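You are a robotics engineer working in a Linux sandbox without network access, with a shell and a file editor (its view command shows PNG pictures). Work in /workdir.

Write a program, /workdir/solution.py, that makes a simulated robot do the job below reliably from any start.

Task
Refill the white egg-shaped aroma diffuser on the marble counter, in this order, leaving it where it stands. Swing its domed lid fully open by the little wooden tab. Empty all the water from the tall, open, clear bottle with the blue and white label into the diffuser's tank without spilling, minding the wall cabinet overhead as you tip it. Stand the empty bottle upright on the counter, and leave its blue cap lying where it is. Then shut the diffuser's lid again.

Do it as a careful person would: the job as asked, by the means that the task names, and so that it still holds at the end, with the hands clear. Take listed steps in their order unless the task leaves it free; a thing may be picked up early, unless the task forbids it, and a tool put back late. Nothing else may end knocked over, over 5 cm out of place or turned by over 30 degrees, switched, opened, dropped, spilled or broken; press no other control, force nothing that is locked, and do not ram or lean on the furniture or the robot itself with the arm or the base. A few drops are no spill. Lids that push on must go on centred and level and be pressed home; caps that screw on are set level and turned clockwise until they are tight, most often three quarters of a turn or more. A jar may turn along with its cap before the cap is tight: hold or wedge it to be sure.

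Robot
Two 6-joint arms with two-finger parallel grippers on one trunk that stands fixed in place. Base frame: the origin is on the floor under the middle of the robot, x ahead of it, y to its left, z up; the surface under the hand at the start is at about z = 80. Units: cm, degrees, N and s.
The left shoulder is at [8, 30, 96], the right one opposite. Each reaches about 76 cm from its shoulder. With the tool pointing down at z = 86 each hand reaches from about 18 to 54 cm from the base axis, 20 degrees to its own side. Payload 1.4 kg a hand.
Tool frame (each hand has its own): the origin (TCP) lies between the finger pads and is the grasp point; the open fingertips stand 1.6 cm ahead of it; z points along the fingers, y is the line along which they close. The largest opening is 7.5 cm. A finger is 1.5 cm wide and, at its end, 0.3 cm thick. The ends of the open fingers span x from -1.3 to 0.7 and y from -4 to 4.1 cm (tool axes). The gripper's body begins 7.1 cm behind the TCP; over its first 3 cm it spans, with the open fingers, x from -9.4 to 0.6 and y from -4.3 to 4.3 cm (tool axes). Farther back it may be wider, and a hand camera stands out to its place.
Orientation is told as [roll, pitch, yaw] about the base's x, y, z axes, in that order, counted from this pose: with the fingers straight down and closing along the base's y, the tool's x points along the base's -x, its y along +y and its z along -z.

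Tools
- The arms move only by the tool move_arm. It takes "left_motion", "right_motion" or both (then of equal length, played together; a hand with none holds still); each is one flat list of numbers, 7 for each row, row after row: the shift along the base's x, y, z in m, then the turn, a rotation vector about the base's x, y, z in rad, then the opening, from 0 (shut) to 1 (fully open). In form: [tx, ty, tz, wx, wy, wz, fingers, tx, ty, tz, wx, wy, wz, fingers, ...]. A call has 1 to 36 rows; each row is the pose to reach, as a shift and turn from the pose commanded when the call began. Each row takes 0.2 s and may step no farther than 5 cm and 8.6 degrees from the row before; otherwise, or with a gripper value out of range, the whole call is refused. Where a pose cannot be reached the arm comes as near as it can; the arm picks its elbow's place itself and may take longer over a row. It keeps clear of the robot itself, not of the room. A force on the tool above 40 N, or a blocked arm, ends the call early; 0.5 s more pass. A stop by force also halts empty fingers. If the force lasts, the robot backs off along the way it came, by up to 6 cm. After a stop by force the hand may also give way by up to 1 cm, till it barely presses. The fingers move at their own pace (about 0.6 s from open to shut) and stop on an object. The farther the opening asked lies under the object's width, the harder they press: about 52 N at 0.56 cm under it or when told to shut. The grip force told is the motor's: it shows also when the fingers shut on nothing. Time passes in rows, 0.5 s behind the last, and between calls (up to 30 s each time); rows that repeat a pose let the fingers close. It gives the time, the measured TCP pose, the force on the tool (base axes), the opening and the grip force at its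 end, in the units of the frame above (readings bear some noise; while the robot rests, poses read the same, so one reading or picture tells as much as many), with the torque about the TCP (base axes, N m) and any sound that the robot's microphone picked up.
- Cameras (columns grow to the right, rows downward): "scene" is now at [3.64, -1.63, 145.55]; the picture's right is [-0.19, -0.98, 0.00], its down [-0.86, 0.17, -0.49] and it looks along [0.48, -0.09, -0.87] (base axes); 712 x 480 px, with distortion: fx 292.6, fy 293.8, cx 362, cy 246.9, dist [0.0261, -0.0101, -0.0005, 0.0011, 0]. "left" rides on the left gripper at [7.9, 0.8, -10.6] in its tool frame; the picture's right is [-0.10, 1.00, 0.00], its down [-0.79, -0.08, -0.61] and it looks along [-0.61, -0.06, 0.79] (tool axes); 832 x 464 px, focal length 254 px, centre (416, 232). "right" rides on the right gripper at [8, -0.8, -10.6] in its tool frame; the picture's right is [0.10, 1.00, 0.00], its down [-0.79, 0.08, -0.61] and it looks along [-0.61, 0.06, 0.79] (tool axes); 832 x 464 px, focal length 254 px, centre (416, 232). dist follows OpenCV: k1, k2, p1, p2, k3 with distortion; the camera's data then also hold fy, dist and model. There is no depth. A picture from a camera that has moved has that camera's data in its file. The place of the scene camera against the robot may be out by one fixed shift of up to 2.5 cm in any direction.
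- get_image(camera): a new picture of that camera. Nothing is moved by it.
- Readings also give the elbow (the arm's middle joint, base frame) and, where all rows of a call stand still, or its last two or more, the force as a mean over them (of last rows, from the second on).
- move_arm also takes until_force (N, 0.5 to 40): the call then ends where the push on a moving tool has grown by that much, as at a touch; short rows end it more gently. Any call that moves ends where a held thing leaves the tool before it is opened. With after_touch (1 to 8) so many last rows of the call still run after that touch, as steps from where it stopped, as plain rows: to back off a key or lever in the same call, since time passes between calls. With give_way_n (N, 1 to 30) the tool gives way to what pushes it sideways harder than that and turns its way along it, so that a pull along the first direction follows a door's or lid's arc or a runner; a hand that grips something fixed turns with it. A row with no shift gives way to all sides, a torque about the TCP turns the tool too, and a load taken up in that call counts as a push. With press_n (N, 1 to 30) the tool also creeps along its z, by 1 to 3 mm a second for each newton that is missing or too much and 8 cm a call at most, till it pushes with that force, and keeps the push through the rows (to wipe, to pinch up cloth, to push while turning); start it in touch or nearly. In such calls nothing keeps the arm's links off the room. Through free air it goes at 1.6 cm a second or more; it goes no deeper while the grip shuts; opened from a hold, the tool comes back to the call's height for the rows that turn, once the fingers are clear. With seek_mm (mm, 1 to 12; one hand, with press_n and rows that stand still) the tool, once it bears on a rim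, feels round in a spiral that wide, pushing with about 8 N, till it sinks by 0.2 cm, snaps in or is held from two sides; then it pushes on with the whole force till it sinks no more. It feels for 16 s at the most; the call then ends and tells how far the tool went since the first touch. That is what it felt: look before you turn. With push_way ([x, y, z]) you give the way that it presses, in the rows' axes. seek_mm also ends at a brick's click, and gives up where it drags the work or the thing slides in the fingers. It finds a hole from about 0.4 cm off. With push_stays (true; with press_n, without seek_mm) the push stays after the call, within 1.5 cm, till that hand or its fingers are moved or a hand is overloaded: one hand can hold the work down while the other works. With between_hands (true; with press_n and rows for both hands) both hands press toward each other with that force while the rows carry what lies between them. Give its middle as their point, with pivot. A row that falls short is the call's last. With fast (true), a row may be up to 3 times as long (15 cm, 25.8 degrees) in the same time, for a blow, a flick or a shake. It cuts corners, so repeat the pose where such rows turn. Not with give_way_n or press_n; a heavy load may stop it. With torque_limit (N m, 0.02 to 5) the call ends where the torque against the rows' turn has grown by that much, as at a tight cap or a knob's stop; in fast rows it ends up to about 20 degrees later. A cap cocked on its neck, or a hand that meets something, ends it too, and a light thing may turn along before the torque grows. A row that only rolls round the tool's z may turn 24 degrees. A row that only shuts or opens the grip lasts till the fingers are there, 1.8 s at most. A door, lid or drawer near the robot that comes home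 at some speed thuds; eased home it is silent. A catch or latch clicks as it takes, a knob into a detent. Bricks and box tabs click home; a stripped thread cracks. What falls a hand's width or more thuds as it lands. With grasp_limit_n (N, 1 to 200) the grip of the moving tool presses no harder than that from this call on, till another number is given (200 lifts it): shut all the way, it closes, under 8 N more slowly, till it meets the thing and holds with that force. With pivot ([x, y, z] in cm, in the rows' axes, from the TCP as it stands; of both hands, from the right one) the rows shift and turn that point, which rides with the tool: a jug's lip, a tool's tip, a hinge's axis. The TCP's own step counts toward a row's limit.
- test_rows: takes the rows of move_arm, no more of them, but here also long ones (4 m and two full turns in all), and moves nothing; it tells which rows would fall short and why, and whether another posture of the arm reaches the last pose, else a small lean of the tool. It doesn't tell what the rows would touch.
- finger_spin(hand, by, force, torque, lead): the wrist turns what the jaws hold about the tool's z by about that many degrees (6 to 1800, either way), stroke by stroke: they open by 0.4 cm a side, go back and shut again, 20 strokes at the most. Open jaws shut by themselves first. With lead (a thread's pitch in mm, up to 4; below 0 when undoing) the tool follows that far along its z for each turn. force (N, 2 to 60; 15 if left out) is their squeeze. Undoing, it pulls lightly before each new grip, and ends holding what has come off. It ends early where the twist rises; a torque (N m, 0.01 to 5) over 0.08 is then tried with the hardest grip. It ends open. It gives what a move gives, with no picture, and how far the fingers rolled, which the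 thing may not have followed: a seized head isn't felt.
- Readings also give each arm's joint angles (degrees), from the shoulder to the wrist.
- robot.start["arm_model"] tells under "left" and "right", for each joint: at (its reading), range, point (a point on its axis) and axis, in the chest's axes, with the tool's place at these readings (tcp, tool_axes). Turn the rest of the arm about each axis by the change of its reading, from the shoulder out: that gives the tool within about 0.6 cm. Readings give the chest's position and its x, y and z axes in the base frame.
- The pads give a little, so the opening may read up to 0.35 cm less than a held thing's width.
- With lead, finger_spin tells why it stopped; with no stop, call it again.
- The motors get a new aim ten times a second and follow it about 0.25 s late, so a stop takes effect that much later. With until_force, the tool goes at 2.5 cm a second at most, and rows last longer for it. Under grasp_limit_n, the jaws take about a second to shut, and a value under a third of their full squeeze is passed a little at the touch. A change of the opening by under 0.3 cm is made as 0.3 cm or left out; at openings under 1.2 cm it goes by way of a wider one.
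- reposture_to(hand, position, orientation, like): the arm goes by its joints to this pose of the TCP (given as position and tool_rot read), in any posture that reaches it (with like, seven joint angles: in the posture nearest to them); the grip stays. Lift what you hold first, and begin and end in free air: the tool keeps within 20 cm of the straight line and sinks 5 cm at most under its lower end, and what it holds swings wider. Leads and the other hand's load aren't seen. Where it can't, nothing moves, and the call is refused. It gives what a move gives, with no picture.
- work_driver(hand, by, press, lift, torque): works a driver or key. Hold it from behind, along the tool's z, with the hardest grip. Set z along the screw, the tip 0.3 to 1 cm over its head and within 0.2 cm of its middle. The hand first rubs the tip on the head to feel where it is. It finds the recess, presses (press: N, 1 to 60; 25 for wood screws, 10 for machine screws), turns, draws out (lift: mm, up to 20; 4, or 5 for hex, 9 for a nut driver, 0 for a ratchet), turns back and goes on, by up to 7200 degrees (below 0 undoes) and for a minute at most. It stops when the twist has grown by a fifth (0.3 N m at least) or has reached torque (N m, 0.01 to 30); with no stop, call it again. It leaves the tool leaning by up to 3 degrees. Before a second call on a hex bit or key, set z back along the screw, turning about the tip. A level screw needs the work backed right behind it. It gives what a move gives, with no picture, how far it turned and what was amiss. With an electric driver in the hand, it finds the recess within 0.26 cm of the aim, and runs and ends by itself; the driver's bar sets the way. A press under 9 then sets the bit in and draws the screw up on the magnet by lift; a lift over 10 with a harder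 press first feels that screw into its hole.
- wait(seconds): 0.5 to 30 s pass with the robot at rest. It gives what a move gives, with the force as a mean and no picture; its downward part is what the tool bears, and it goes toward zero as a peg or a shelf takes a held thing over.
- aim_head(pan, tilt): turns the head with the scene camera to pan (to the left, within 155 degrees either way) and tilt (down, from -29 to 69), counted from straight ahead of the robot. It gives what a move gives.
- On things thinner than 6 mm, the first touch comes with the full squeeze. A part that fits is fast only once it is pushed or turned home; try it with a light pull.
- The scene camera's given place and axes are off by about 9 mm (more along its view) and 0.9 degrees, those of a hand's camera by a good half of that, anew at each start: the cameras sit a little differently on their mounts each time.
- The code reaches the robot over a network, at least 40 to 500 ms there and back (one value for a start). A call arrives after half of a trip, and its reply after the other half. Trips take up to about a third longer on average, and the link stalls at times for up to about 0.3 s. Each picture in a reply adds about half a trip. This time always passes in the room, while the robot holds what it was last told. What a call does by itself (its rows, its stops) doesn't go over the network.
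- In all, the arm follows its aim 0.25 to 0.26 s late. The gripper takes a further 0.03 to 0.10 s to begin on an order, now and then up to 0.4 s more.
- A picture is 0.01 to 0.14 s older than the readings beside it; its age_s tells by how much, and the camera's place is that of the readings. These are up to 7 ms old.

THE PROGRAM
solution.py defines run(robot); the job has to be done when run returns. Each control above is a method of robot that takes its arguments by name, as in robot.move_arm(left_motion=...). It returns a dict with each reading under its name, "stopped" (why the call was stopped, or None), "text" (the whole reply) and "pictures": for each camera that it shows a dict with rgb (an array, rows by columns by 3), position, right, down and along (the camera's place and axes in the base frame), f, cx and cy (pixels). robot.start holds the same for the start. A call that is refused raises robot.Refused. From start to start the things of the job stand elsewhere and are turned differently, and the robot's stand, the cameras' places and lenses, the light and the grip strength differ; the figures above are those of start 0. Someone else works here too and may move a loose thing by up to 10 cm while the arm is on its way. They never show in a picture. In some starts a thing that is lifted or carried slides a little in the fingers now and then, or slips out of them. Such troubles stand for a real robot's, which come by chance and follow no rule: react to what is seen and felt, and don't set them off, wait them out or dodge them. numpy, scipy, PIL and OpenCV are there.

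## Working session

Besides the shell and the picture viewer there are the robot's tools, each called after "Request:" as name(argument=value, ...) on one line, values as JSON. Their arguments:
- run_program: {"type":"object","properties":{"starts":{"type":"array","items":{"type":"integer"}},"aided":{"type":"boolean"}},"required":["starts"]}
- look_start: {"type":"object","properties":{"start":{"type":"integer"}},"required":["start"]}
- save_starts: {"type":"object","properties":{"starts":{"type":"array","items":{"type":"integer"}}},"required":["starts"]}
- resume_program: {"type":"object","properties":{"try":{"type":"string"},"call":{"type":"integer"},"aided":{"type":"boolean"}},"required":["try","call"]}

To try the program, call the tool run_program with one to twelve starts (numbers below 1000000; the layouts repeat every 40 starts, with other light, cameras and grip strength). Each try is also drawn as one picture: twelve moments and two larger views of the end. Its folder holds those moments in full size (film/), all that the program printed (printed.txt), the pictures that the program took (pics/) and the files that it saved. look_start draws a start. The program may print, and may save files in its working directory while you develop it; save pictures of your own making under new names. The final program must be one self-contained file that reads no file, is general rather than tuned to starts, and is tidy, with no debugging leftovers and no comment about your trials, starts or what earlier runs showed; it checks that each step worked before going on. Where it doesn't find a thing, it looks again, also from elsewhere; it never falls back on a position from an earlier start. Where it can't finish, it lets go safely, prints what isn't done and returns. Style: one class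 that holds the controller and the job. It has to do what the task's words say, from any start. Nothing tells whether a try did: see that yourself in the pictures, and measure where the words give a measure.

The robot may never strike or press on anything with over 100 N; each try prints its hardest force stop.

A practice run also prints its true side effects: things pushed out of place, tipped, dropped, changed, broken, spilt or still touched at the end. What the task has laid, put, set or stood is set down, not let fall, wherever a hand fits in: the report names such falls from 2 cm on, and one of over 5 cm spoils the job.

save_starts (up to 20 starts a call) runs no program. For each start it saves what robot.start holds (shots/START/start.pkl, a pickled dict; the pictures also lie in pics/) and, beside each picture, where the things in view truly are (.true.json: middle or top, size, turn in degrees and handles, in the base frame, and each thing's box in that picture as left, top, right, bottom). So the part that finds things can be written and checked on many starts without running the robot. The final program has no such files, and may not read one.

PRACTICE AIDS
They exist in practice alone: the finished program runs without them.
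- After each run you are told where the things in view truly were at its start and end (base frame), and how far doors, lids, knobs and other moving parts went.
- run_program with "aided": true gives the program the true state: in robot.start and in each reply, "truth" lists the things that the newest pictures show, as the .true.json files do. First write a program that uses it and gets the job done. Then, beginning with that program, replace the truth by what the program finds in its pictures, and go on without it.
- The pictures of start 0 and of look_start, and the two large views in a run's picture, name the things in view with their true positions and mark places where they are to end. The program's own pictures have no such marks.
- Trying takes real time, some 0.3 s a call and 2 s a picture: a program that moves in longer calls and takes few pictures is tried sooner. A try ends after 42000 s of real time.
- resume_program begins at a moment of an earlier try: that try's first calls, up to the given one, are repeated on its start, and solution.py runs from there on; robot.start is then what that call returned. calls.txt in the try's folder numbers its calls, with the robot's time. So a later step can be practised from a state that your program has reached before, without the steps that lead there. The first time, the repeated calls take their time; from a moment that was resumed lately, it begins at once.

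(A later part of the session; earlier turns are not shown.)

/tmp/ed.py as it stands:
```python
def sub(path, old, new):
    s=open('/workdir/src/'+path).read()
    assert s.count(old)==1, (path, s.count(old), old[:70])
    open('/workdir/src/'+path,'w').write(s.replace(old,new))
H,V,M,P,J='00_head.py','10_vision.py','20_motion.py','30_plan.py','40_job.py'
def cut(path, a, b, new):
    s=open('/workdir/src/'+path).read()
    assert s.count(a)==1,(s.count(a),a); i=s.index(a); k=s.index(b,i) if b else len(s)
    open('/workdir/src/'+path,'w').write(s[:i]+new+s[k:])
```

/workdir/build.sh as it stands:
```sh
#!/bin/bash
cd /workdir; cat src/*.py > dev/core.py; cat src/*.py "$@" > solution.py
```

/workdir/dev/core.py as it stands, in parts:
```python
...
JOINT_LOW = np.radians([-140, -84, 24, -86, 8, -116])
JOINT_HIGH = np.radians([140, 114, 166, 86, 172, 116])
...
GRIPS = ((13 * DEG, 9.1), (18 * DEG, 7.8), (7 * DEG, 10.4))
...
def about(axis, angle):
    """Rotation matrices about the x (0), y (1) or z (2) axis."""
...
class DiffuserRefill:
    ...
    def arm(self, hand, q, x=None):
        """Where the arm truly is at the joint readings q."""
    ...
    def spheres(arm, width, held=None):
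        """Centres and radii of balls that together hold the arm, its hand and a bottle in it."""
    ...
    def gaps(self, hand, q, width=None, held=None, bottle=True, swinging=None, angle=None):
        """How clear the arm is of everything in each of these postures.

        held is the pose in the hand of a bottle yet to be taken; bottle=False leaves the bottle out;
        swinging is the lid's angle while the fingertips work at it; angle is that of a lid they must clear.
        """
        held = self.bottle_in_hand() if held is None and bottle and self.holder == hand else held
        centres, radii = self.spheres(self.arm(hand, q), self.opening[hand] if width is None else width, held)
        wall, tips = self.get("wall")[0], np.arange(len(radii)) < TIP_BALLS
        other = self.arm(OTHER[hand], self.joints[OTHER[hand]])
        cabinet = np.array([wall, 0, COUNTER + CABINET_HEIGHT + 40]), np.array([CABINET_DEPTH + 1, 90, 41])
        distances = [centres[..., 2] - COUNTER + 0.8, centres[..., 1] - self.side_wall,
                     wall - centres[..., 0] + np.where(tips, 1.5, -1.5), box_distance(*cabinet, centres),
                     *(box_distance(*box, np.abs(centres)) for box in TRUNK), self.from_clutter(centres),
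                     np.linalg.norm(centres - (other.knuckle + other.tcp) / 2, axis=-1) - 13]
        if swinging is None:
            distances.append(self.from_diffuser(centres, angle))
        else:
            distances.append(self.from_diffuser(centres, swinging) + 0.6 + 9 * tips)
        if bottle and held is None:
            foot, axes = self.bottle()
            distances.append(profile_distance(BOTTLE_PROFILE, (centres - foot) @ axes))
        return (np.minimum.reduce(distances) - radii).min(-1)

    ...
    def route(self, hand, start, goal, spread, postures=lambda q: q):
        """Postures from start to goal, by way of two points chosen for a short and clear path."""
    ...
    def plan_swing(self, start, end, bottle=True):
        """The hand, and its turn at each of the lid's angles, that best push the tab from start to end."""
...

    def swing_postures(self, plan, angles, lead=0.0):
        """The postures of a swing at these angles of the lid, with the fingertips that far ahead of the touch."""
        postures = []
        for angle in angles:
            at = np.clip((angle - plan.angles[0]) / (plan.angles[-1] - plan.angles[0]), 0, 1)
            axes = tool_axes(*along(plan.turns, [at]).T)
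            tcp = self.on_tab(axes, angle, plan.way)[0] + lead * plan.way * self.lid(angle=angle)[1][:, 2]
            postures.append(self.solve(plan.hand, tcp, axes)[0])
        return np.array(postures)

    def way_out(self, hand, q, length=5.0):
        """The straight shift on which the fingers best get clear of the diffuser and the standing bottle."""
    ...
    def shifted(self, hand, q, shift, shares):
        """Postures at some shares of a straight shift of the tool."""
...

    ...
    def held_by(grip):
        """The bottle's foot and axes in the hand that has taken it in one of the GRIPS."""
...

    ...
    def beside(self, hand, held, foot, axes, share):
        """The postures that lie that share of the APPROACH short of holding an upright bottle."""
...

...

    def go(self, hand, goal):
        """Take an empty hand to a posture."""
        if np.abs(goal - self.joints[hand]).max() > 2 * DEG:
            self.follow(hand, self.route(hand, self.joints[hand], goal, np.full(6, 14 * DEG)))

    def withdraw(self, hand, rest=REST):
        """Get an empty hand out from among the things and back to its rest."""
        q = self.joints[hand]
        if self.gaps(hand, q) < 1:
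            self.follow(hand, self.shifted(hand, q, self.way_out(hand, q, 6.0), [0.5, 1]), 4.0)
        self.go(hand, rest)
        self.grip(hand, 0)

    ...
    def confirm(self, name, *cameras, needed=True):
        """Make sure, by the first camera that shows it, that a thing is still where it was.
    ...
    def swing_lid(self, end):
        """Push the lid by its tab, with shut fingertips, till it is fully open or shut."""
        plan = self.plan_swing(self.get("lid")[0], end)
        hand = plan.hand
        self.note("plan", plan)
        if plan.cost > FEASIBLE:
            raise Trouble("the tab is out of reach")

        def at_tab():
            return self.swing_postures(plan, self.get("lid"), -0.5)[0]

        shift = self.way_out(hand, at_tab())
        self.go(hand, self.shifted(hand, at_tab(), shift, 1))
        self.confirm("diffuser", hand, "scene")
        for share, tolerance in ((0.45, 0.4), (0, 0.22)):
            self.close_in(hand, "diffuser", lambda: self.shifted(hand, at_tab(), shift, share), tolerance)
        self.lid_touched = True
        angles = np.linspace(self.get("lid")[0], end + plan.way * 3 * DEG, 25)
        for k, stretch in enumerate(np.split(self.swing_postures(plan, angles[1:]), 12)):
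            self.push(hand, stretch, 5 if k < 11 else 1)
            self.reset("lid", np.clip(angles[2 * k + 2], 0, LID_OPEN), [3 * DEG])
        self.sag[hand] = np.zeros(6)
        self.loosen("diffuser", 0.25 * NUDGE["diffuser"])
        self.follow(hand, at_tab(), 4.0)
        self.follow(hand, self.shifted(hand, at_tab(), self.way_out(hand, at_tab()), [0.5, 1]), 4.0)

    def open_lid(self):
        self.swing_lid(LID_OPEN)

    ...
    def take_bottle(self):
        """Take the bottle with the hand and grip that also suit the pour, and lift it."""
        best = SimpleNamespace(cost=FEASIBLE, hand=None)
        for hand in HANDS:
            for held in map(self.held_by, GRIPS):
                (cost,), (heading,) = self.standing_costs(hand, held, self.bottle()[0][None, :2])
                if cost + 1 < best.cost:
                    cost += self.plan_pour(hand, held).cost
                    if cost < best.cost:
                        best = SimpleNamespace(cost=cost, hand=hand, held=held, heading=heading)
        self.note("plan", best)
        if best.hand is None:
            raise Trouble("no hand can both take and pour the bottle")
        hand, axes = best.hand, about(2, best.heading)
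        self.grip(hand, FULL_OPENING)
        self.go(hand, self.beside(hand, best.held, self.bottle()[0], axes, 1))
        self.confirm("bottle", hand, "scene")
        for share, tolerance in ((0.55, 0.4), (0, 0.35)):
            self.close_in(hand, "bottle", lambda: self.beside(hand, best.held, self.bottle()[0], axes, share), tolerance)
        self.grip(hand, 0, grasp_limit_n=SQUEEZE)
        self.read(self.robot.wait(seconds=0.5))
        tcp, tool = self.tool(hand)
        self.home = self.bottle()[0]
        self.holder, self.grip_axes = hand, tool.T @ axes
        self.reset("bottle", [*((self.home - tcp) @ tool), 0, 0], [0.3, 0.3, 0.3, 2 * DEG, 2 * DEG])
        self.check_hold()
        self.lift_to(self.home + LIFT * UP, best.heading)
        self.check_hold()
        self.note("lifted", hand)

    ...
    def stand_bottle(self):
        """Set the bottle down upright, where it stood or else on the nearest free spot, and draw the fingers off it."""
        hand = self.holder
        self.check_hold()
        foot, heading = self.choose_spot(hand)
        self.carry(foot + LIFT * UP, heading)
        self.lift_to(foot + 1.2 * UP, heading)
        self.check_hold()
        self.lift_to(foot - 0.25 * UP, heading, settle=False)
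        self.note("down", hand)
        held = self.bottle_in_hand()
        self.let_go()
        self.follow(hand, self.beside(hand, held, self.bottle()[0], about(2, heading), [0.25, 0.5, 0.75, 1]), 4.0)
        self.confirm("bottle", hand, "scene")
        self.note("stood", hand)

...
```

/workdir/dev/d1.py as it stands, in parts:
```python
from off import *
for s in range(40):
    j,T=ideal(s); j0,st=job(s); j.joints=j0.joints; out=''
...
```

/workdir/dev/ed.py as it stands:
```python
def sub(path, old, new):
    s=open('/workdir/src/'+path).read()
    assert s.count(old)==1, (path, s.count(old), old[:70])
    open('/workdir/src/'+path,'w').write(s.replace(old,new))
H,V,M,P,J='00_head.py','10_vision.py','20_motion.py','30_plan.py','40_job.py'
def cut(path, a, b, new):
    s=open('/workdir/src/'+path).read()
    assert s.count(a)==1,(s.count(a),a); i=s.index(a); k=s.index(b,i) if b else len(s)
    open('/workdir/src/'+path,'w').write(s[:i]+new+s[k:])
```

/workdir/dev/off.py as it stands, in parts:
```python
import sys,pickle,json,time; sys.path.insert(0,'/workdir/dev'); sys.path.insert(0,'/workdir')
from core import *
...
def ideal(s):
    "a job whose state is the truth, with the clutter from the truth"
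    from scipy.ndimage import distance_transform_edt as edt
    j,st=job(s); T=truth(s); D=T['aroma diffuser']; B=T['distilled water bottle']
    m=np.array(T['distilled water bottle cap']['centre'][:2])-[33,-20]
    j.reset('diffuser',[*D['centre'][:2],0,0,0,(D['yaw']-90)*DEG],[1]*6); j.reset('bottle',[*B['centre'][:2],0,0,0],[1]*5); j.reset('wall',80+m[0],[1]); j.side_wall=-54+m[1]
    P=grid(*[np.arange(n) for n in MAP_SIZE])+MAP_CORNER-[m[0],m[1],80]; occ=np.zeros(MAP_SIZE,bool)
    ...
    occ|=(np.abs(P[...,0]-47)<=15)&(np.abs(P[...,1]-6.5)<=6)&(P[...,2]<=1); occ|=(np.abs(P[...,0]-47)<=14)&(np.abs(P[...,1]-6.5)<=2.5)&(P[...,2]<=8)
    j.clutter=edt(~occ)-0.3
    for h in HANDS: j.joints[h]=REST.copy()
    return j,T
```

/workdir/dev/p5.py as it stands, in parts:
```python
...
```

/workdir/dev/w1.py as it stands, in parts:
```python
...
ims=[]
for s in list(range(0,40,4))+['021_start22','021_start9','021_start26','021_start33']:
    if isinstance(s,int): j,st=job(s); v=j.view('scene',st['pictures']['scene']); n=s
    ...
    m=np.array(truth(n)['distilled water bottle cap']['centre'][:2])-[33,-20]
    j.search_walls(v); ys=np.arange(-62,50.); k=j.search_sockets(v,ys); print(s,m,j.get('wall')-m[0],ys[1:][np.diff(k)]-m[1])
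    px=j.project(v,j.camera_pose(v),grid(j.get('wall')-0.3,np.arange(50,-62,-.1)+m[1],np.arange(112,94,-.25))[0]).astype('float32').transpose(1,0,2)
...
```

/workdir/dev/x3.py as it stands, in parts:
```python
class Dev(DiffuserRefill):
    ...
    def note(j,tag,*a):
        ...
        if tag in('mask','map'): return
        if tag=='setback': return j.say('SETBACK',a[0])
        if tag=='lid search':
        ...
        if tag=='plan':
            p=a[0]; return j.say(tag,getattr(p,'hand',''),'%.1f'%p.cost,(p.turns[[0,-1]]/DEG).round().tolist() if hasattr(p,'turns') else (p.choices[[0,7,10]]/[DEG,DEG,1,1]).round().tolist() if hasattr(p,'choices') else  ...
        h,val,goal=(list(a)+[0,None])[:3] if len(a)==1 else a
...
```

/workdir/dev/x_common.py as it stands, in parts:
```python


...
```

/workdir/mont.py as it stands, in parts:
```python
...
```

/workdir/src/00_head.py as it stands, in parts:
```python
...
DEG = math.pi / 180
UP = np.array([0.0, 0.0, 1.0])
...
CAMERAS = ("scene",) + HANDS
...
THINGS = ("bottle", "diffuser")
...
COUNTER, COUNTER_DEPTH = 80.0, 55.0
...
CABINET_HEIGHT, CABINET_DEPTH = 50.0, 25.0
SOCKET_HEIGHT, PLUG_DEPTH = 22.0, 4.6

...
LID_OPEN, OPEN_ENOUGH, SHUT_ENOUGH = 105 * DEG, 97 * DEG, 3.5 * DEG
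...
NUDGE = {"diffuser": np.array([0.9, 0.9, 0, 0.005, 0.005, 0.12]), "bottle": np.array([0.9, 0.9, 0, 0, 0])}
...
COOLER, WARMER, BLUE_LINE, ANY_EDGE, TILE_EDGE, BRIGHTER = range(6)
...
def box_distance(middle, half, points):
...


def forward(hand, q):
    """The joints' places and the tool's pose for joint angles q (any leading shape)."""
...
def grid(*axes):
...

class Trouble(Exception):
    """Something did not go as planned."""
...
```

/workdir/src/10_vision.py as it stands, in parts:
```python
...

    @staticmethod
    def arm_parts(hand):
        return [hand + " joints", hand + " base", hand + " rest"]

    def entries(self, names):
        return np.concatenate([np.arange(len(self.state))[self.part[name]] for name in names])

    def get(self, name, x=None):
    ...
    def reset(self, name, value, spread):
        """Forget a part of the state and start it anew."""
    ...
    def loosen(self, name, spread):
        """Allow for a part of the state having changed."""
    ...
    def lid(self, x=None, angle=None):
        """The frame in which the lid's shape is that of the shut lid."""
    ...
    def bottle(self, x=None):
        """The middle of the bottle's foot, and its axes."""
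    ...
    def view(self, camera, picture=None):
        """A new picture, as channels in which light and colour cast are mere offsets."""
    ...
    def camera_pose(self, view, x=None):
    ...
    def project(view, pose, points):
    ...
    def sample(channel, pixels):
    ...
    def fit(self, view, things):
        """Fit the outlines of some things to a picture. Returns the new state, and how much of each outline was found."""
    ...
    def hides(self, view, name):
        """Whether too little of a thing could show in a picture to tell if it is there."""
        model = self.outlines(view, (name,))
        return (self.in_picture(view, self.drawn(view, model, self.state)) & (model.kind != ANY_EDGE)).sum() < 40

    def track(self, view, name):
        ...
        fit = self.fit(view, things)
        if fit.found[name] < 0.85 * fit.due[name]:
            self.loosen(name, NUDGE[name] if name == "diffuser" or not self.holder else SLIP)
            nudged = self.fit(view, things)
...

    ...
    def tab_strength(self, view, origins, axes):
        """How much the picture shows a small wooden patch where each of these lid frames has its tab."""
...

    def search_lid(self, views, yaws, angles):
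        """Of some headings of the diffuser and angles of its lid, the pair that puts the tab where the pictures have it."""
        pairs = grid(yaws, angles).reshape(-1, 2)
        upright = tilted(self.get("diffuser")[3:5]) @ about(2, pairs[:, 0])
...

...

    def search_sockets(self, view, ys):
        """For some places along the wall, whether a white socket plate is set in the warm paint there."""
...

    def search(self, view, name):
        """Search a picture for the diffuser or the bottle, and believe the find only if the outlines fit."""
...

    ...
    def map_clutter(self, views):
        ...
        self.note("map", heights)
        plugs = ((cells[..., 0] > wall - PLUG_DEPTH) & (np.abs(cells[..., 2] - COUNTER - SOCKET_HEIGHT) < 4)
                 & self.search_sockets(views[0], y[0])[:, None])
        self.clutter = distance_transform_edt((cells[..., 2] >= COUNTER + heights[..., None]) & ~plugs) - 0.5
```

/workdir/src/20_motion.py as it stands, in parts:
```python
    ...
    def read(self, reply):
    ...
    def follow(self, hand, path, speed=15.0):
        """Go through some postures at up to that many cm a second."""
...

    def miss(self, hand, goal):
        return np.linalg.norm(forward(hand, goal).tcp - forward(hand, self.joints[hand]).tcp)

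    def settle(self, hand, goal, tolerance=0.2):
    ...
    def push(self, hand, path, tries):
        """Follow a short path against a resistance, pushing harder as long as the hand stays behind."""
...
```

View /workdir/v/a.png

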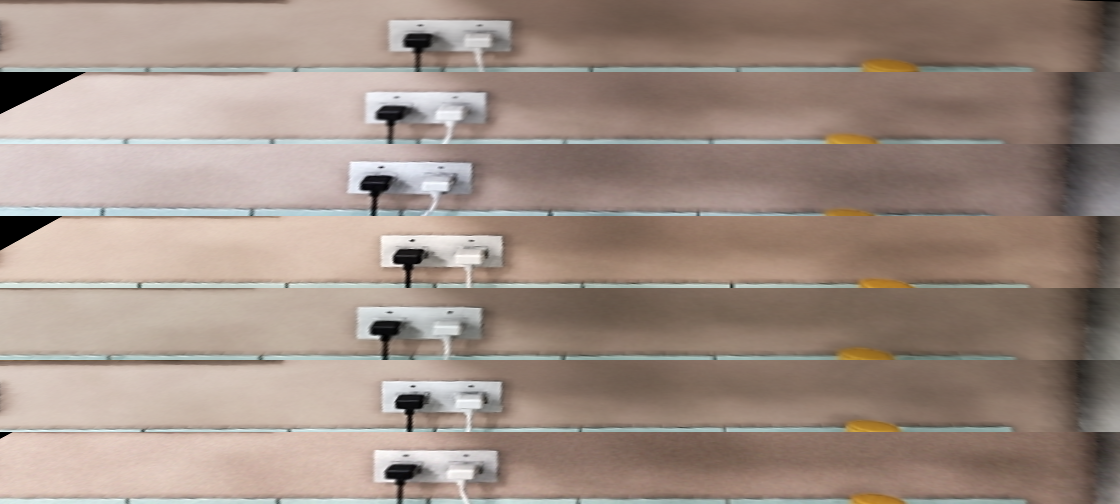

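```bash
cd /workdir && cat > /tmp/e3.py <<'EOF'
import sys; sys.path.insert(0,'/workdir/dev')
from ed import *
cut(V,'    def search_sockets','    def search(self','''    def search_socket(self, view):
        """Where along the wall the white socket plate is set in the warm paint."""
        ys = np.arange(-40, 45, 0.5)
        points = grid(self.get("wall"), ys, COUNTER + SOCKET_HEIGHT + np.array([2.5, 3.5]))[0]
        white = self.sample(view.light - 2 * view.warmth, self.project(view, self.camera_pose(view), points)).mean(1)
        runs = np.convolve(white, np.ones(24), "valid")
        return ys[np.argmax(runs[24:-24] - np.maximum(runs[:-48], runs[48:])) + 36]

''')
cut(V,'        plugs = ((cells','        self.clutter = dist','''        plugs = box_distance([wall, self.search_socket(views[0]), COUNTER + SOCKET_HEIGHT], PLUGS_HALF, cells) < 0
''')
sub(H,'SOCKET_HEIGHT, PLUG_DEPTH = 22.0, 4.6','SOCKET_HEIGHT, PLUGS_HALF = 22.0, np.array([4.0, 6.0, 3.2])')
sub(V,'''    def search_lid(self, views, yaws, angles):
        """Of some headings of the diffuser and angles of its lid, the pair that puts the tab where the pictures have it."""
''','''    def lid_stays_behind(self, views, angle, way):
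        """Whether the pictures show the tab well short of an angle of the lid, rather than at it."""
        angles = np.radians(np.arange(-2, 110, 2))
        strength = sum(np.clip(self.tab_strength(view, *self.lid(angle=angles)), 0, 0.6) for view in views)
        behind = way * (angle - angles) > 14 * DEG
        self.note("behind", angle, angles, strength)
        return strength[behind].max(initial=0) > max(0.25, 2 * strength[~behind].max())

    def search_lid(self, views, yaws, angles):
        """Of some headings of the diffuser and angles of its lid, the pair that puts the tab where the pictures have it."""
''')
cut(J,'        angles = np.linspace(self.get("lid")[0], end + plan','    def open_lid','''        angles = np.linspace(plan.angles[0], end + plan.way * 2 * DEG, 2 * len(plan.angles) + 1)
        path = self.swing_postures(plan, angles)
        self.loosen("diffuser", 0.25 * NUDGE["diffuser"])
        for k in range(2, len(angles), 2):
            self.push(hand, path[k - 1:k + 1], 4 if k + 1 < len(angles) or plan.way < 0 else 1)
            self.reset("lid", np.clip(angles[k], 0, LID_OPEN), [3 * DEG])
            if self.lid_stays_behind([self.view(camera) for camera in CAMERAS], angles[k], plan.way):
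                self.reset("lid", angles[k] - plan.way * 16 * DEG, [3 * DEG])
                self.stops[hand].append(path[k])
                raise Trouble("the fingertips came off the tab")
        self.follow(hand, at_tab(), 4.0)
        self.follow(hand, self.shifted(hand, at_tab(), self.way_out(hand, at_tab()), [0.5, 1]), 4.0)

''')
sub(V,'''        if fit.found[name] < 0.85 * fit.due[name]:
''','''        if fit.found[name] < 0.85 * fit.due[name] and not self.hides(view, name):
''')
sub(V,'''& (model.kind != ANY_EDGE)).sum() < 40''','''& (model.kind != ANY_EDGE) & (model.name != "tab")).sum() < 20''')
EOF
python3 /tmp/e3.py; python3 - <<'EOF'
p='/workdir/dev/x3.py'; s=open(p).read()
s=s.replace("        if tag=='setback'","        if tag=='behind': j.log[-1]+=' seen %.0f %.2f true %s'%(a[1][a[2].argmax()]/DEG,a[2].max(),T.get('aroma diffuser lid',{}).get('now')); return\n        if tag=='setback'")
s=s.replace("(p.choices[[0,7,10]]/[DEG,DEG,1,1]).round().tolist()","(p.choices[[0,7,8,10]]/[DEG,DEG,1,1]).round(1).tolist()")
open(p,'w').write(s)
p='/workdir/dev/off.py'; s=open(p).read()
s=s.replace("    j.clutter=edt","    occ|=box_distance([80,6.5,22],PLUGS_HALF,P)<0\n    j.clutter=edt"); open(p,'w').write(s)
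p='/workdir/dev/w1.py'; s=open(p).read()
s=s.replace("ys=np.arange(-62,50.); k=j.search_sockets(v,ys); print(s,m,j.get('wall')-m[0],ys[1:][np.diff(k)]-m[1])","print(j.search_socket(v)-m[1],end=' ')").replace('range(0,40,4)','range(40)'); open(p,'w').write(s)
EOF
./build.sh dev/x_common.py dev/x3.py; python3 dev/w1.py; echo; time (python3 dev/p1.py $(seq 0 19) > /tmp/a.txt &  python3 dev/p1.py $(seq 20 39) > /tmp/b.txt; wait); cat /tmp/a.txt /tmp/b.txt | sed 's/  */ /g; s/\[ /[/g'
```

```text
5.5 6.0 7.0 8.5 8.5 6.5 6.5 7.0 8.0 6.5 4.0 7.5 7.5 8.5 7.5 6.5 9.5 8.0 8.0 6.5 5.5 6.5 6.0 9.0 6.5 5.0 11.5 5.5 6.5 7.5 6.5 6.5 8.5 6.5 8.0 6.0 6.5 7.0 7.0 3.5 6.5 6.0 7.0 6.5 
[26.19 -31.41 104.1 ]
 0 D[54. -24.] tab -127 B[56. -8.] | r 0.4 (r 0.4) d0 0.23 dmax 0.23 [24 8 108]>[16 8 108] | r 0.4 (r 0.4) d0 0.14 dmax 0.14 [-40 32 -84]>[-40 32 -84] 7s
 1 D[69. -16.] tab 66 B[47. -14.] | r 1.2 (r 1.2) d0 0.34 dmax 0.34 [-24 16 -84]>[-16 32 -84] | r 0.7 (r 0.7) d0 0.15 dmax 0.15 [-24 32 48]>[-24 32 48] 3s
 2 D[56. -16.] tab 113 B[32. -11.] | r 0.5 (r 0.5) d0 0.35 dmax 0.35 [-32 16 -108]>[-32 16 -108] | r 0.4 (r 0.4) d0 0.10 dmax 0.12 [24 40 108]>[24 40 108] 8s
 3 D[49. -13.] tab -149 B[36. 1.] | r 0.4 (r 0.4) d0 0.35 dmax 0.35 [32 16 108]>[32 8 108] | r 0.6 (r 0.6) d0 0.44 dmax 0.44 [-32 24 -72]>[-32 32 -60] 7s
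 4 D[67. -9.] tab 118 B[40. -12.] | r 0.9 (r 1.0) d0 0.25 dmax 0.27 [-24 8 96]>[-16 8 60] | r 0.8 (r 0.8) d0 0.17 dmax 0.17 [24 24 48]>[24 24 48] 5s
 5 D[69. -11.] tab -68 B[53. -15.] | r 1.1 (r 1.3) d0 0.27 dmax 0.27 [32 16 96]>[16 32 96] | r 0.8 (r 0.8) d0 0.15 dmax 0.15 [24 24 -48]>[24 24 -48] 4s
 6 D[61. -10.] tab 77 B[44. -4.] | r 1.0 (l 1.0) d0 0.47 dmax 0.47 [-16 16 -72]>[-8 32 -96] | r 0.6 (r 0.6) d0 0.16 dmax 0.16 [-8 32 48]>[-8 32 48] 7s
 7 D[68. -10.] tab -96 B[48. 0.] | r 1.1 (r 1.1) d0 0.25 dmax 0.32 [0 16 96]>[-8 32 84] | r 0.8 (r 0.8) d0 0.15 dmax 0.15 [0 24 -96]>[0 24 -96] 6s
 8 D[60. -7.] tab -172 B[41. -15.] | r 0.6 (r 0.8) d0 0.15 dmax 0.26 [8 8 -108]>[8 8 -108] | l 1.5 (l 1.5) d0 0.49 dmax 0.49 [-72 0 12]>[-64 8 -24] 8s
 9 D[58. -16.] tab -158 B[42. -26.] | r 0.5 (r 0.7) d0 0.15 dmax 0.25 [24 8 108]>[24 8 108] | l 1.2 (l 1.2) d0 0.27 dmax 0.28 [-56 8 -60]>[-56 16 -60] 7s
10 D[71. -10.] tab -76 B[40. -5.] | r 1.2 (r 1.2) d0 0.27 dmax 0.27 [24 16 96]>[8 32 96] | r 0.9 (r 0.9) d0 0.15 dmax 0.15 [16 24 -48]>[16 24 -48] 5s
11 D[66. -14.] tab 36 B[36. -1.] | l 2.1 (l 2.1) d0 0.29 dmax 0.49 [-40 16 -84]>[-40 16 -12] | r 0.7 (r 0.7) d0 0.00 dmax 0.18 [-40 24 60]>[-40 24 60] 5s
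12 D[58. -24.] tab -23 B[43. -19.] | r 1.6 (r 1.6) d0 0.76 dmax 0.76 [40 24 60]>[56 24 24] | r 0.4 (r 0.4) d0 0.12 dmax 0.12 [48 48 -60]>[48 48 -60] 4s
13 D[73. -20.] tab 146 B[44. -17.] | r 1.0 (r 1.1) d0 0.11 dmax 0.34 [-16 0 -108]>[-16 0 -108] | r 94.4 (r 94.4) d0 1.14 dmax 1.37 [8 8 0]>[24 24 -12] 3s
14 D[57. -15.] tab 174 B[33. -5.] | r 0.5 (r 0.5) d0 0.15 dmax 0.25 [-8 8 -108]>[-8 8 -108] | r 1.1 (r 1.1) d0 0.71 dmax 0.71 [56 32 0]>[64 32 12] 6s
15 D[69. -20.] tab 98 B[35. -7.] | r 0.9 (r 0.9) d0 0.23 dmax 0.23 [-40 8 -108]>[-40 0 -108] | r 0.9 (r 0.9) d0 0.35 dmax 0.35 [8 24 0]>[8 24 0] 4s
16 D[67. -14.] tab -80 B[36. -19.] | r 1.2 (r 1.2) d0 0.34 dmax 0.34 [8 16 84]>[8 40 48] | r 0.7 (r 0.7) d0 0.16 dmax 0.16 [8 32 -84]>[8 32 -84] 4s
17 D[57. -8.] tab -81 B[42. -8.] | r 0.7 (r 0.7) d0 0.26 dmax 0.26 [48 8 -96]>[48 0 -60] | r 0.5 (r 0.5) d0 0.10 dmax 0.12 [8 40 -108]>[8 40 -108] 7s
18 D[72. -6.] tab -88 B[36. -11.] | r 1.1 (r 1.1) d0 0.13 dmax 0.26 [48 0 84]>[48 -16 84] | r 1.0 (r 1.0) d0 0.21 dmax 0.21 [8 16 -84]>[8 16 -72] 5s
19 D[56. -7.] tab 12 B[41. -8.] | l 1.2 (l 1.2) d0 0.51 dmax 0.51 [-72 16 -72]>[-72 32 -36] | r 0.5 (r 0.5) d0 0.00 dmax 0.08 [40 64 -96]>[40 64 -96] 7s
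[26.19 -31.41 104.1 ]
20 D[67. -8.] tab -102 B[52. -8.] | r 0.9 (r 0.9) d0 0.23 dmax 0.23 [40 8 108]>[40 8 108] | r 0.9 (r 0.9) d0 0.11 dmax 0.17 [-8 8 -72]>[-8 16 -72] 5s
21 D[64. -8.] tab -128 B[41. -8.] | r 0.8 (r 0.8) d0 0.11 dmax 0.34 [32 0 108]>[32 0 108] | l 1.0 (l 1.0) d0 0.20 dmax 0.20 [-32 24 -36]>[-32 24 -36] 6s
22 D[65. -13.] tab 165 B[38. -12.] | r 0.7 (r 0.8) d0 0.11 dmax 0.28 [-16 0 -108]>[-16 0 -108] | r 1.4 (r 1.4) d0 0.50 dmax 0.50 [56 8 12]>[64 16 -12] 5s
23 D[56. -10.] tab -90 B[40. -6.] | r 0.6 (r 0.6) d0 0.23 dmax 0.23 [48 8 108]>[48 0 108] | r 0.4 (r 0.4) d0 0.15 dmax 0.15 [0 32 -48]>[0 32 -48] 7s
24 D[64. -11.] tab -40 B[43. -18.] | r 1.4 (r 1.4) d0 0.57 dmax 0.57 [32 24 72]>[48 32 96] | r 0.6 (r 0.6) d0 0.15 dmax 0.15 [40 40 -36]>[40 40 -36] 4s
25 D[62. -15.] tab -59 B[44. -14.] | r 1.9 (r 2.0) d0 0.59 dmax 0.60 [8 8 60]>[24 32 36] | r 0.5 (r 0.5) d0 0.14 dmax 0.14 [32 24 -48]>[32 24 -48] 5s
26 D[48. -16.] tab -170 B[46. -4.] | r 0.4 (r 0.4) d0 0.35 dmax 0.35 [8 16 -108]>[8 8 -108] | r 0.5 (r 0.5) d0 0.53 dmax 0.53 [72 32 48]>[72 32 60] 8s
27 D[59. -18.] tab 11 B[30. -10.] | l 2.5 (l 2.5) d0 0.36 dmax 0.57 [-56 8 -72]>[-64 16 -12] | r 0.5 (r 0.5) d0 0.00 dmax 0.06 [40 64 -84]>[40 64 -84] 6s
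28 D[67. -8.] tab 73 B[35. -15.] | r 1.2 (l 1.3) d0 0.34 dmax 0.34 [-16 16 -84]>[-8 32 -36] | r 0.8 (r 0.8) d0 0.16 dmax 0.16 [-8 40 60]>[-8 40 60] 6s
29 D[67. -7.] tab -82 B[43. -16.] | r 1.2 (r 1.2) d0 0.40 dmax 0.40 [16 16 84]>[8 32 96] | r 0.8 (r 0.8) d0 0.16 dmax 0.16 [8 24 -48]>[8 24 -48] 6s
30 D[54. -20.] tab -110 B[39. -8.] | r 0.4 (r 0.4) d0 0.23 dmax 0.23 [32 8 108]>[32 8 108] | r 0.3 (r 0.3) d0 0.08 dmax 0.12 [-24 40 -108]>[-24 40 -108] 6s
31 D[61. -9.] tab -172 B[37. -12.] | r 0.6 (r 0.7) d0 0.15 dmax 0.26 [8 8 -108]>[8 8 -108] | r 1.8 (r 1.8) d0 0.80 dmax 0.80 [64 8 0]>[72 16 36] 6s
32 D[60. -16.] tab -180 B[34. -8.] | r 0.5 (r 0.6) d0 0.15 dmax 0.26 [0 8 -108]>[0 8 -108] | r 1.2 (r 1.2) d0 0.39 dmax 0.39 [64 8 48]>[64 16 36] 6s
33 D[63. -10.] tab 13 B[40. -14.] | l 2.5 (l 2.5) d0 0.64 dmax 0.64 [-48 16 -60]>[-64 16 -12] | r 0.7 (r 0.7) d0 0.00 dmax 0.06 [24 56 -108]>[24 56 -108] 6s
34 D[64. -9.] tab 158 B[46. -13.] | r 0.7 (r 0.9) d0 0.11 dmax 0.26 [-16 0 108]>[-16 0 108] | r 0.9 (r 0.9) d0 0.18 dmax 0.19 [64 8 12]>[64 16 12] 6s
35 D[68. -11.] tab 134 B[36. -14.] | r 0.9 (r 0.9) d0 0.11 dmax 0.26 [-40 0 108]>[-40 0 108] | r 1.2 (r 1.2) d0 0.40 dmax 0.40 [32 16 12]>[32 24 0] 6s
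36 D[67. -10.] tab -98 B[39. -11.] | r 0.8 (r 0.8) d0 0.23 dmax 0.23 [48 8 108]>[48 8 108] | r 0.8 (r 0.8) d0 0.19 dmax 0.19 [0 24 -84]>[0 24 -84] 5s
37 D[63. -11.] tab -169 B[37. -9.] | r 0.7 (r 0.7) d0 0.15 dmax 0.24 [8 8 -108]>[8 8 -108] | l 2.3 (l 2.3) d0 0.48 dmax 0.56 [-48 0 0]>[-64 8 0] 6s
38 D[59. -13.] tab 55 B[36. -12.] | r 1.0 (r 1.0) d0 0.34 dmax 0.34 [-32 16 -84]>[-32 40 -48] | r 0.5 (r 0.5) d0 0.15 dmax 0.15 [-24 40 60]>[-24 40 60] 7s
39 D[55. -9.] tab -76 B[43. 4.] | r 0.7 (r 0.7) d0 0.30 dmax 0.30 [48 8 -96]>[56 0 -60] | r 0.4 (r 0.4) d0 0.15 dmax 0.15 [16 24 -48]>[16 24 -48] 7s
real	2m0.302s
user	3m51.285s
sys	0m1.627s
```

```bash
cd /workdir && cat > /tmp/e4.py <<'EOF'
import sys; sys.path.insert(0,'/workdir/dev')
from ed import *
sub(P,'np.where(tips, 1.5, -1.5)','np.where(tips, 1.5, -0.3)')
cut(V,'    def lid_stays_behind','    def search_lid','''    def lid_follows(self, views, angle, way):
        """Take the lid to be at an angle, unless the pictures show its tab well short of that."""
        angles = np.radians(np.arange(-2, 110, 2))
        strength = sum(np.clip(self.tab_strength(view, *self.lid(angle=angles)), 0, 0.6) for view in views)
        behind = way * (angle - angles) > 14 * DEG
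        self.note("behind", angle, angles, strength)
        follows = strength[behind].max(initial=0) < max(0.25, 2 * strength[~behind].max())
        self.reset("lid", angle if follows else angles[np.argmax(strength)], [3 * DEG])
        return follows

''')
cut(J,'        angles = np.linspace(plan.angles[0], end + plan','        self.follow(hand, at_tab(), 4.0)','''        self.loosen("diffuser", 0.25 * NUDGE["diffuser"])
        for start, angle in zip(plan.angles, plan.angles[1:]):
            path = self.swing_postures(plan, [(start + angle) / 2, angle])
            self.push(hand, path, 4)
            if not self.lid_follows([self.view(camera) for camera in CAMERAS], angle, plan.way):
                self.stops[hand].append(path[-1])
                raise Trouble("the fingertips came off the tab")
        self.push(hand, self.swing_postures(plan, [end, end], [0, 0.4 if plan.way > 0 else 1.1]), 2)
''')
cut(P,'    def swing_postures','            at = np.clip','''    def swing_postures(self, plan, angles, leads=0.0):
        """The postures of a swing at these angles of the lid, with the fingertips that far ahead of the touch."""
        postures = []
        for angle, lead in np.broadcast(angles, leads):
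''')
cut(J,'    def go(self','    def withdraw','''    def go(self, hand, goal, watching=()):
        """Take an empty hand to a posture, looking on the way whether some things have stayed put."""
        if np.abs(goal - self.joints[hand]).max() < 2 * DEG:
            return
        path = self.route(hand, self.joints[hand], goal, np.full(6, 14 * DEG))
        near = np.argmax([self.apart(hand, q, goal) < 10 for q in path]) if watching else 0
        if near:
            self.follow(hand, path[:near])
            for name in watching:
                self.confirm(name, "scene", hand, needed=False)
        self.follow(hand, path[near:])

''')
sub(M,'''    def miss(self, hand, goal):
        return np.linalg.norm(forward(hand, goal).tcp - forward(hand, self.joints[hand]).tcp)
''','''    @staticmethod
    def apart(hand, one, another):
        return np.linalg.norm(forward(hand, one).tcp - forward(hand, another).tcp)

    def miss(self, hand, goal):
        return self.apart(hand, goal, self.joints[hand])
''')
sub(J,'self.go(hand, self.shifted(hand, at_tab(), shift, 1))','self.go(hand, self.shifted(hand, at_tab(), shift, 1), THINGS)')
sub(J,'self.go(hand, self.beside(hand, best.held, self.bottle()[0], axes, 1))','self.go(hand, self.beside(hand, best.held, self.bottle()[0], axes, 1), ("bottle",))')
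sub(J,'foot - 0.25 * UP','foot - 0.4 * UP')
EOF
python3 /tmp/e4.py; ./build.sh dev/x_common.py dev/x3.py; python3 dev/p1.py 13; sed -i 's/      R=\[\]/      R=[]\n      if h=="left" and s not in (15,18,32): continue/' dev/p5.py; (python3 dev/p5.py 1 5 7 10 11 12 13 15 16 18 19 > /tmp/a.txt &  python3 dev/p5.py 20 22 24 25 27 28 29 32 33 38 > /tmp/b.txt; wait); cat /tmp/a.txt /tmp/b.txt
```

```text
[ 26.19 -31.41 104.1 ]
13 D[ 73. -20.] tab  146 B[ 44. -17.] | r 1.0 (r 1.1) d0 0.11 dmax 0.34 [ -16    0 -108]>[ -16    0 -108] | r 94.4 (r 94.4) d0 1.14 dmax 1.37 [8 8 0]>[ 24  24 -12]  4s
 1 D[ 69. -16.] tab   66 B[ 47. -14.] w75 |r g18 1+2.7 h-19..-10 s-53..-50 e3..6 a1
 5 D[ 69. -11.] tab  -68 B[ 53. -15.] w80 |r g13 1+2.6 h59..60 s51..40 e1..1 a1
 7 D[ 68. -10.] tab  -96 B[48.  0.] w75 |r g7 1+2.3 h-3..0 s60..70 e1..4 a1
10 D[ 71. -10.] tab  -76 B[40. -5.] w80 |r g18 2+2.6 h0..20 s70..60 e4..2 a1
11 D[ 66. -14.] tab   36 B[36. -1.] w75 |r g13 1+3.5 h-46..-30 s-43..-40 e3..6 a2
12 D[ 58. -24.] tab  -23 B[ 43. -19.] w80 |r g18 2+3.8 h70..80 s20..20 e1..4 a0
13 D[ 73. -20.] tab  146 B[ 44. -17.] w80 |r g7 1+1.2 h-20..-20 s-50..-50 e2..1 a0
15 D[ 69. -20.] tab   98 B[35. -7.] w80 |r g13 X+1.7 h-39..-30 s-40..-40 e2..1 a1 |l g7 1+X
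16 D[ 67. -14.] tab  -80 B[ 36. -19.] w75 |r g13 2+2.6 h0..20 s60..60 e2..4 a1
18 D[72. -6.] tab  -88 B[ 36. -11.] w80 |r g7 X+1.8 h30..30 s60..60 e3..2 a1 |l g7 1+X
19 D[56. -7.] tab   12 B[41. -8.] w75 |r g13 1+3.5 h-40..-50 s-90..-90 e4..6 a1
20 D[67. -8.] tab -102 B[52. -8.] w80 |r g13 1+1.3 h40..40 s50..50 e2..1 a0
22 D[ 65. -13.] tab  165 B[ 38. -12.] w80 |r g13 2+1.2 h-12..-20 s-40..-40 e2..0 a0
24 D[ 64. -11.] tab  -40 B[ 43. -18.] w75 |r g13 1+4.0 h60..80 s50..30 e1..4 a1
25 D[ 62. -15.] tab  -59 B[ 44. -14.] w75 |r g13 1+3.3 h20..20 s50..60 e2..6 a1
27 D[ 59. -18.] tab   11 B[ 30. -10.] w80 |r g18 2+2.4 h-58..-60 s-84..-90 e4..4 a0
28 D[67. -8.] tab   73 B[ 35. -15.] w75 |r g13 2+2.9 h0..-10 s-80..-100 e4..6 a1
29 D[67. -7.] tab  -82 B[ 43. -16.] w75 |r g13 1+2.7 h-6..0 s67..70 e2..4 a1
32 D[ 60. -16.] tab -180 B[34. -8.] w80 |r g7 X+1.2 h40..40 s40..40 e2..0 a0 |l g7 1+1.6 h-30..-30 s60..60 e3..2 a1
33 D[ 63. -10.] tab   13 B[ 40. -14.] w75 |r g18 2+4.5 h-48..-40 s-42..-30 e4..1 a2
38 D[ 59. -13.] tab   55 B[ 36. -12.] w75 |r g13 1+2.2 h-31..-50 s-75..-90 e4..4 a0
```

```bash
cd /workdir && cat > dev/why.py <<'EOF'
from off import *
import core
def why(j,hand,q,**case):
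    "which ball and which obstacle limit a posture"
    keep=core.np.minimum; got=[]
    class Spy:
        def __getattr__(s,n): return getattr(np,n)
        class minimum:
            def __new__(c,*a): return keep(*a)
            @staticmethod
            def reduce(d): got.append(np.array(d)); return keep.reduce(d)
    core.np=Spy(); g=j.gaps(hand,q,**case); core.np=np
    r=j.spheres(j.arm(hand,q),0,case.get('held'))[1]; d=got[-1]-r; a,b=np.unravel_index(d.argmin(),d.shape); room=np.minimum(q-JOINT_LOW,JOINT_HIGH-q)
    return '%.1f %s/%d j%d:%.0f'%(g,'counter side wall cabinet slab shoulder clutter other diffuser bottle'.split()[a],b,room.argmin()+1,room.min()/DEG)
if __name__=='__main__':
  for s in (18,15):
    j,T=ideal(s); held=j.held_by(GRIPS[1])
    for hd in range(-28,80,12): print(s,hd,[why(j,'right',j.beside('right',held,j.bottle()[0],about(2,hd*DEG),sh),width=7.5,bottle=False) for sh in (0,.5,1)])
  j,T=ideal(13); p=j.plan_swing(LID_OPEN,0,False)
  print([why(j,'right',q,width=0,swinging=a,bottle=False) for q,a in zip(j.swing_postures(p,p.angles),p.angles)][:3])
  for a in (100,95): print(a,j.plan_swing(a*DEG,0,False).cost)
EOF
python3 dev/why.py
```

```text
18 -28 ['1.5 counter/34 j5:11', '1.9 slab/34 j5:10', '-1.2 slab/34 j6:4']
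18 -16 ['1.5 counter/34 j5:18', '0.6 slab/34 j5:14', '-2.8 slab/34 j5:11']
18 -4 ['1.5 counter/34 j3:13', '-0.1 slab/34 j3:10', '-3.6 slab/34 j3:11']
18 8 ['1.5 counter/34 j3:6', '0.1 slab/34 j3:1', '-3.4 slab/34 j3:-2']
18 20 ['1.5 counter/34 j3:2', '-0.6 shoulder/45 j3:-4', '-2.4 slab/34 j3:-9']
18 32 ['1.5 counter/34 j3:1', '-1.3 shoulder/45 j3:-7', '-3.7 shoulder/40 j3:-12']
18 44 ['1.5 counter/34 j3:2', '-0.1 shoulder/45 j3:-5', '-1.8 shoulder/40 j3:-10']
18 56 ['0.5 clutter/34 j3:6', '1.9 counter/34 j3:1', '1.2 shoulder/45 j3:-2']
18 68 ['-0.2 clutter/34 j3:12', '1.9 counter/34 j3:9', '3.0 counter/34 j3:10']
15 -28 ['1.5 counter/34 j5:10', '0.7 slab/34 j6:10', '-2.4 slab/34 j6:-6']
15 -16 ['1.5 counter/34 j5:14', '-0.6 slab/34 j5:11', '-4.0 slab/34 j5:10']
15 -4 ['1.5 counter/34 j3:19', '-1.3 slab/34 j3:18', '-4.3 slab/34 j5:14']
15 8 ['1.5 counter/34 j3:11', '-1.1 slab/34 j3:7', '-4.3 slab/34 j3:5']
15 20 ['1.5 counter/34 j3:6', '-0.3 slab/34 j3:-0', '-3.6 slab/34 j3:-4']
15 32 ['1.5 counter/34 j3:3', '-0.4 shoulder/45 j3:-4', '-2.7 shoulder/40 j3:-9']
15 44 ['1.5 counter/34 j3:3', '-0.3 shoulder/45 j3:-4', '-2.5 shoulder/40 j3:-9']
15 56 ['1.3 clutter/34 j3:6', '1.6 shoulder/45 j3:-0', '0.2 shoulder/45 j3:-5']
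15 68 ['-1.1 clutter/34 j3:11', '1.4 clutter/34 j3:7', '3.0 counter/34 j3:5']
['-0.2 clutter/28 j3:17', '0.8 clutter/28 j3:10', '0.8 diffuser/14 j3:24']
100 94.02552932460084
95 2.5580424979757024
```

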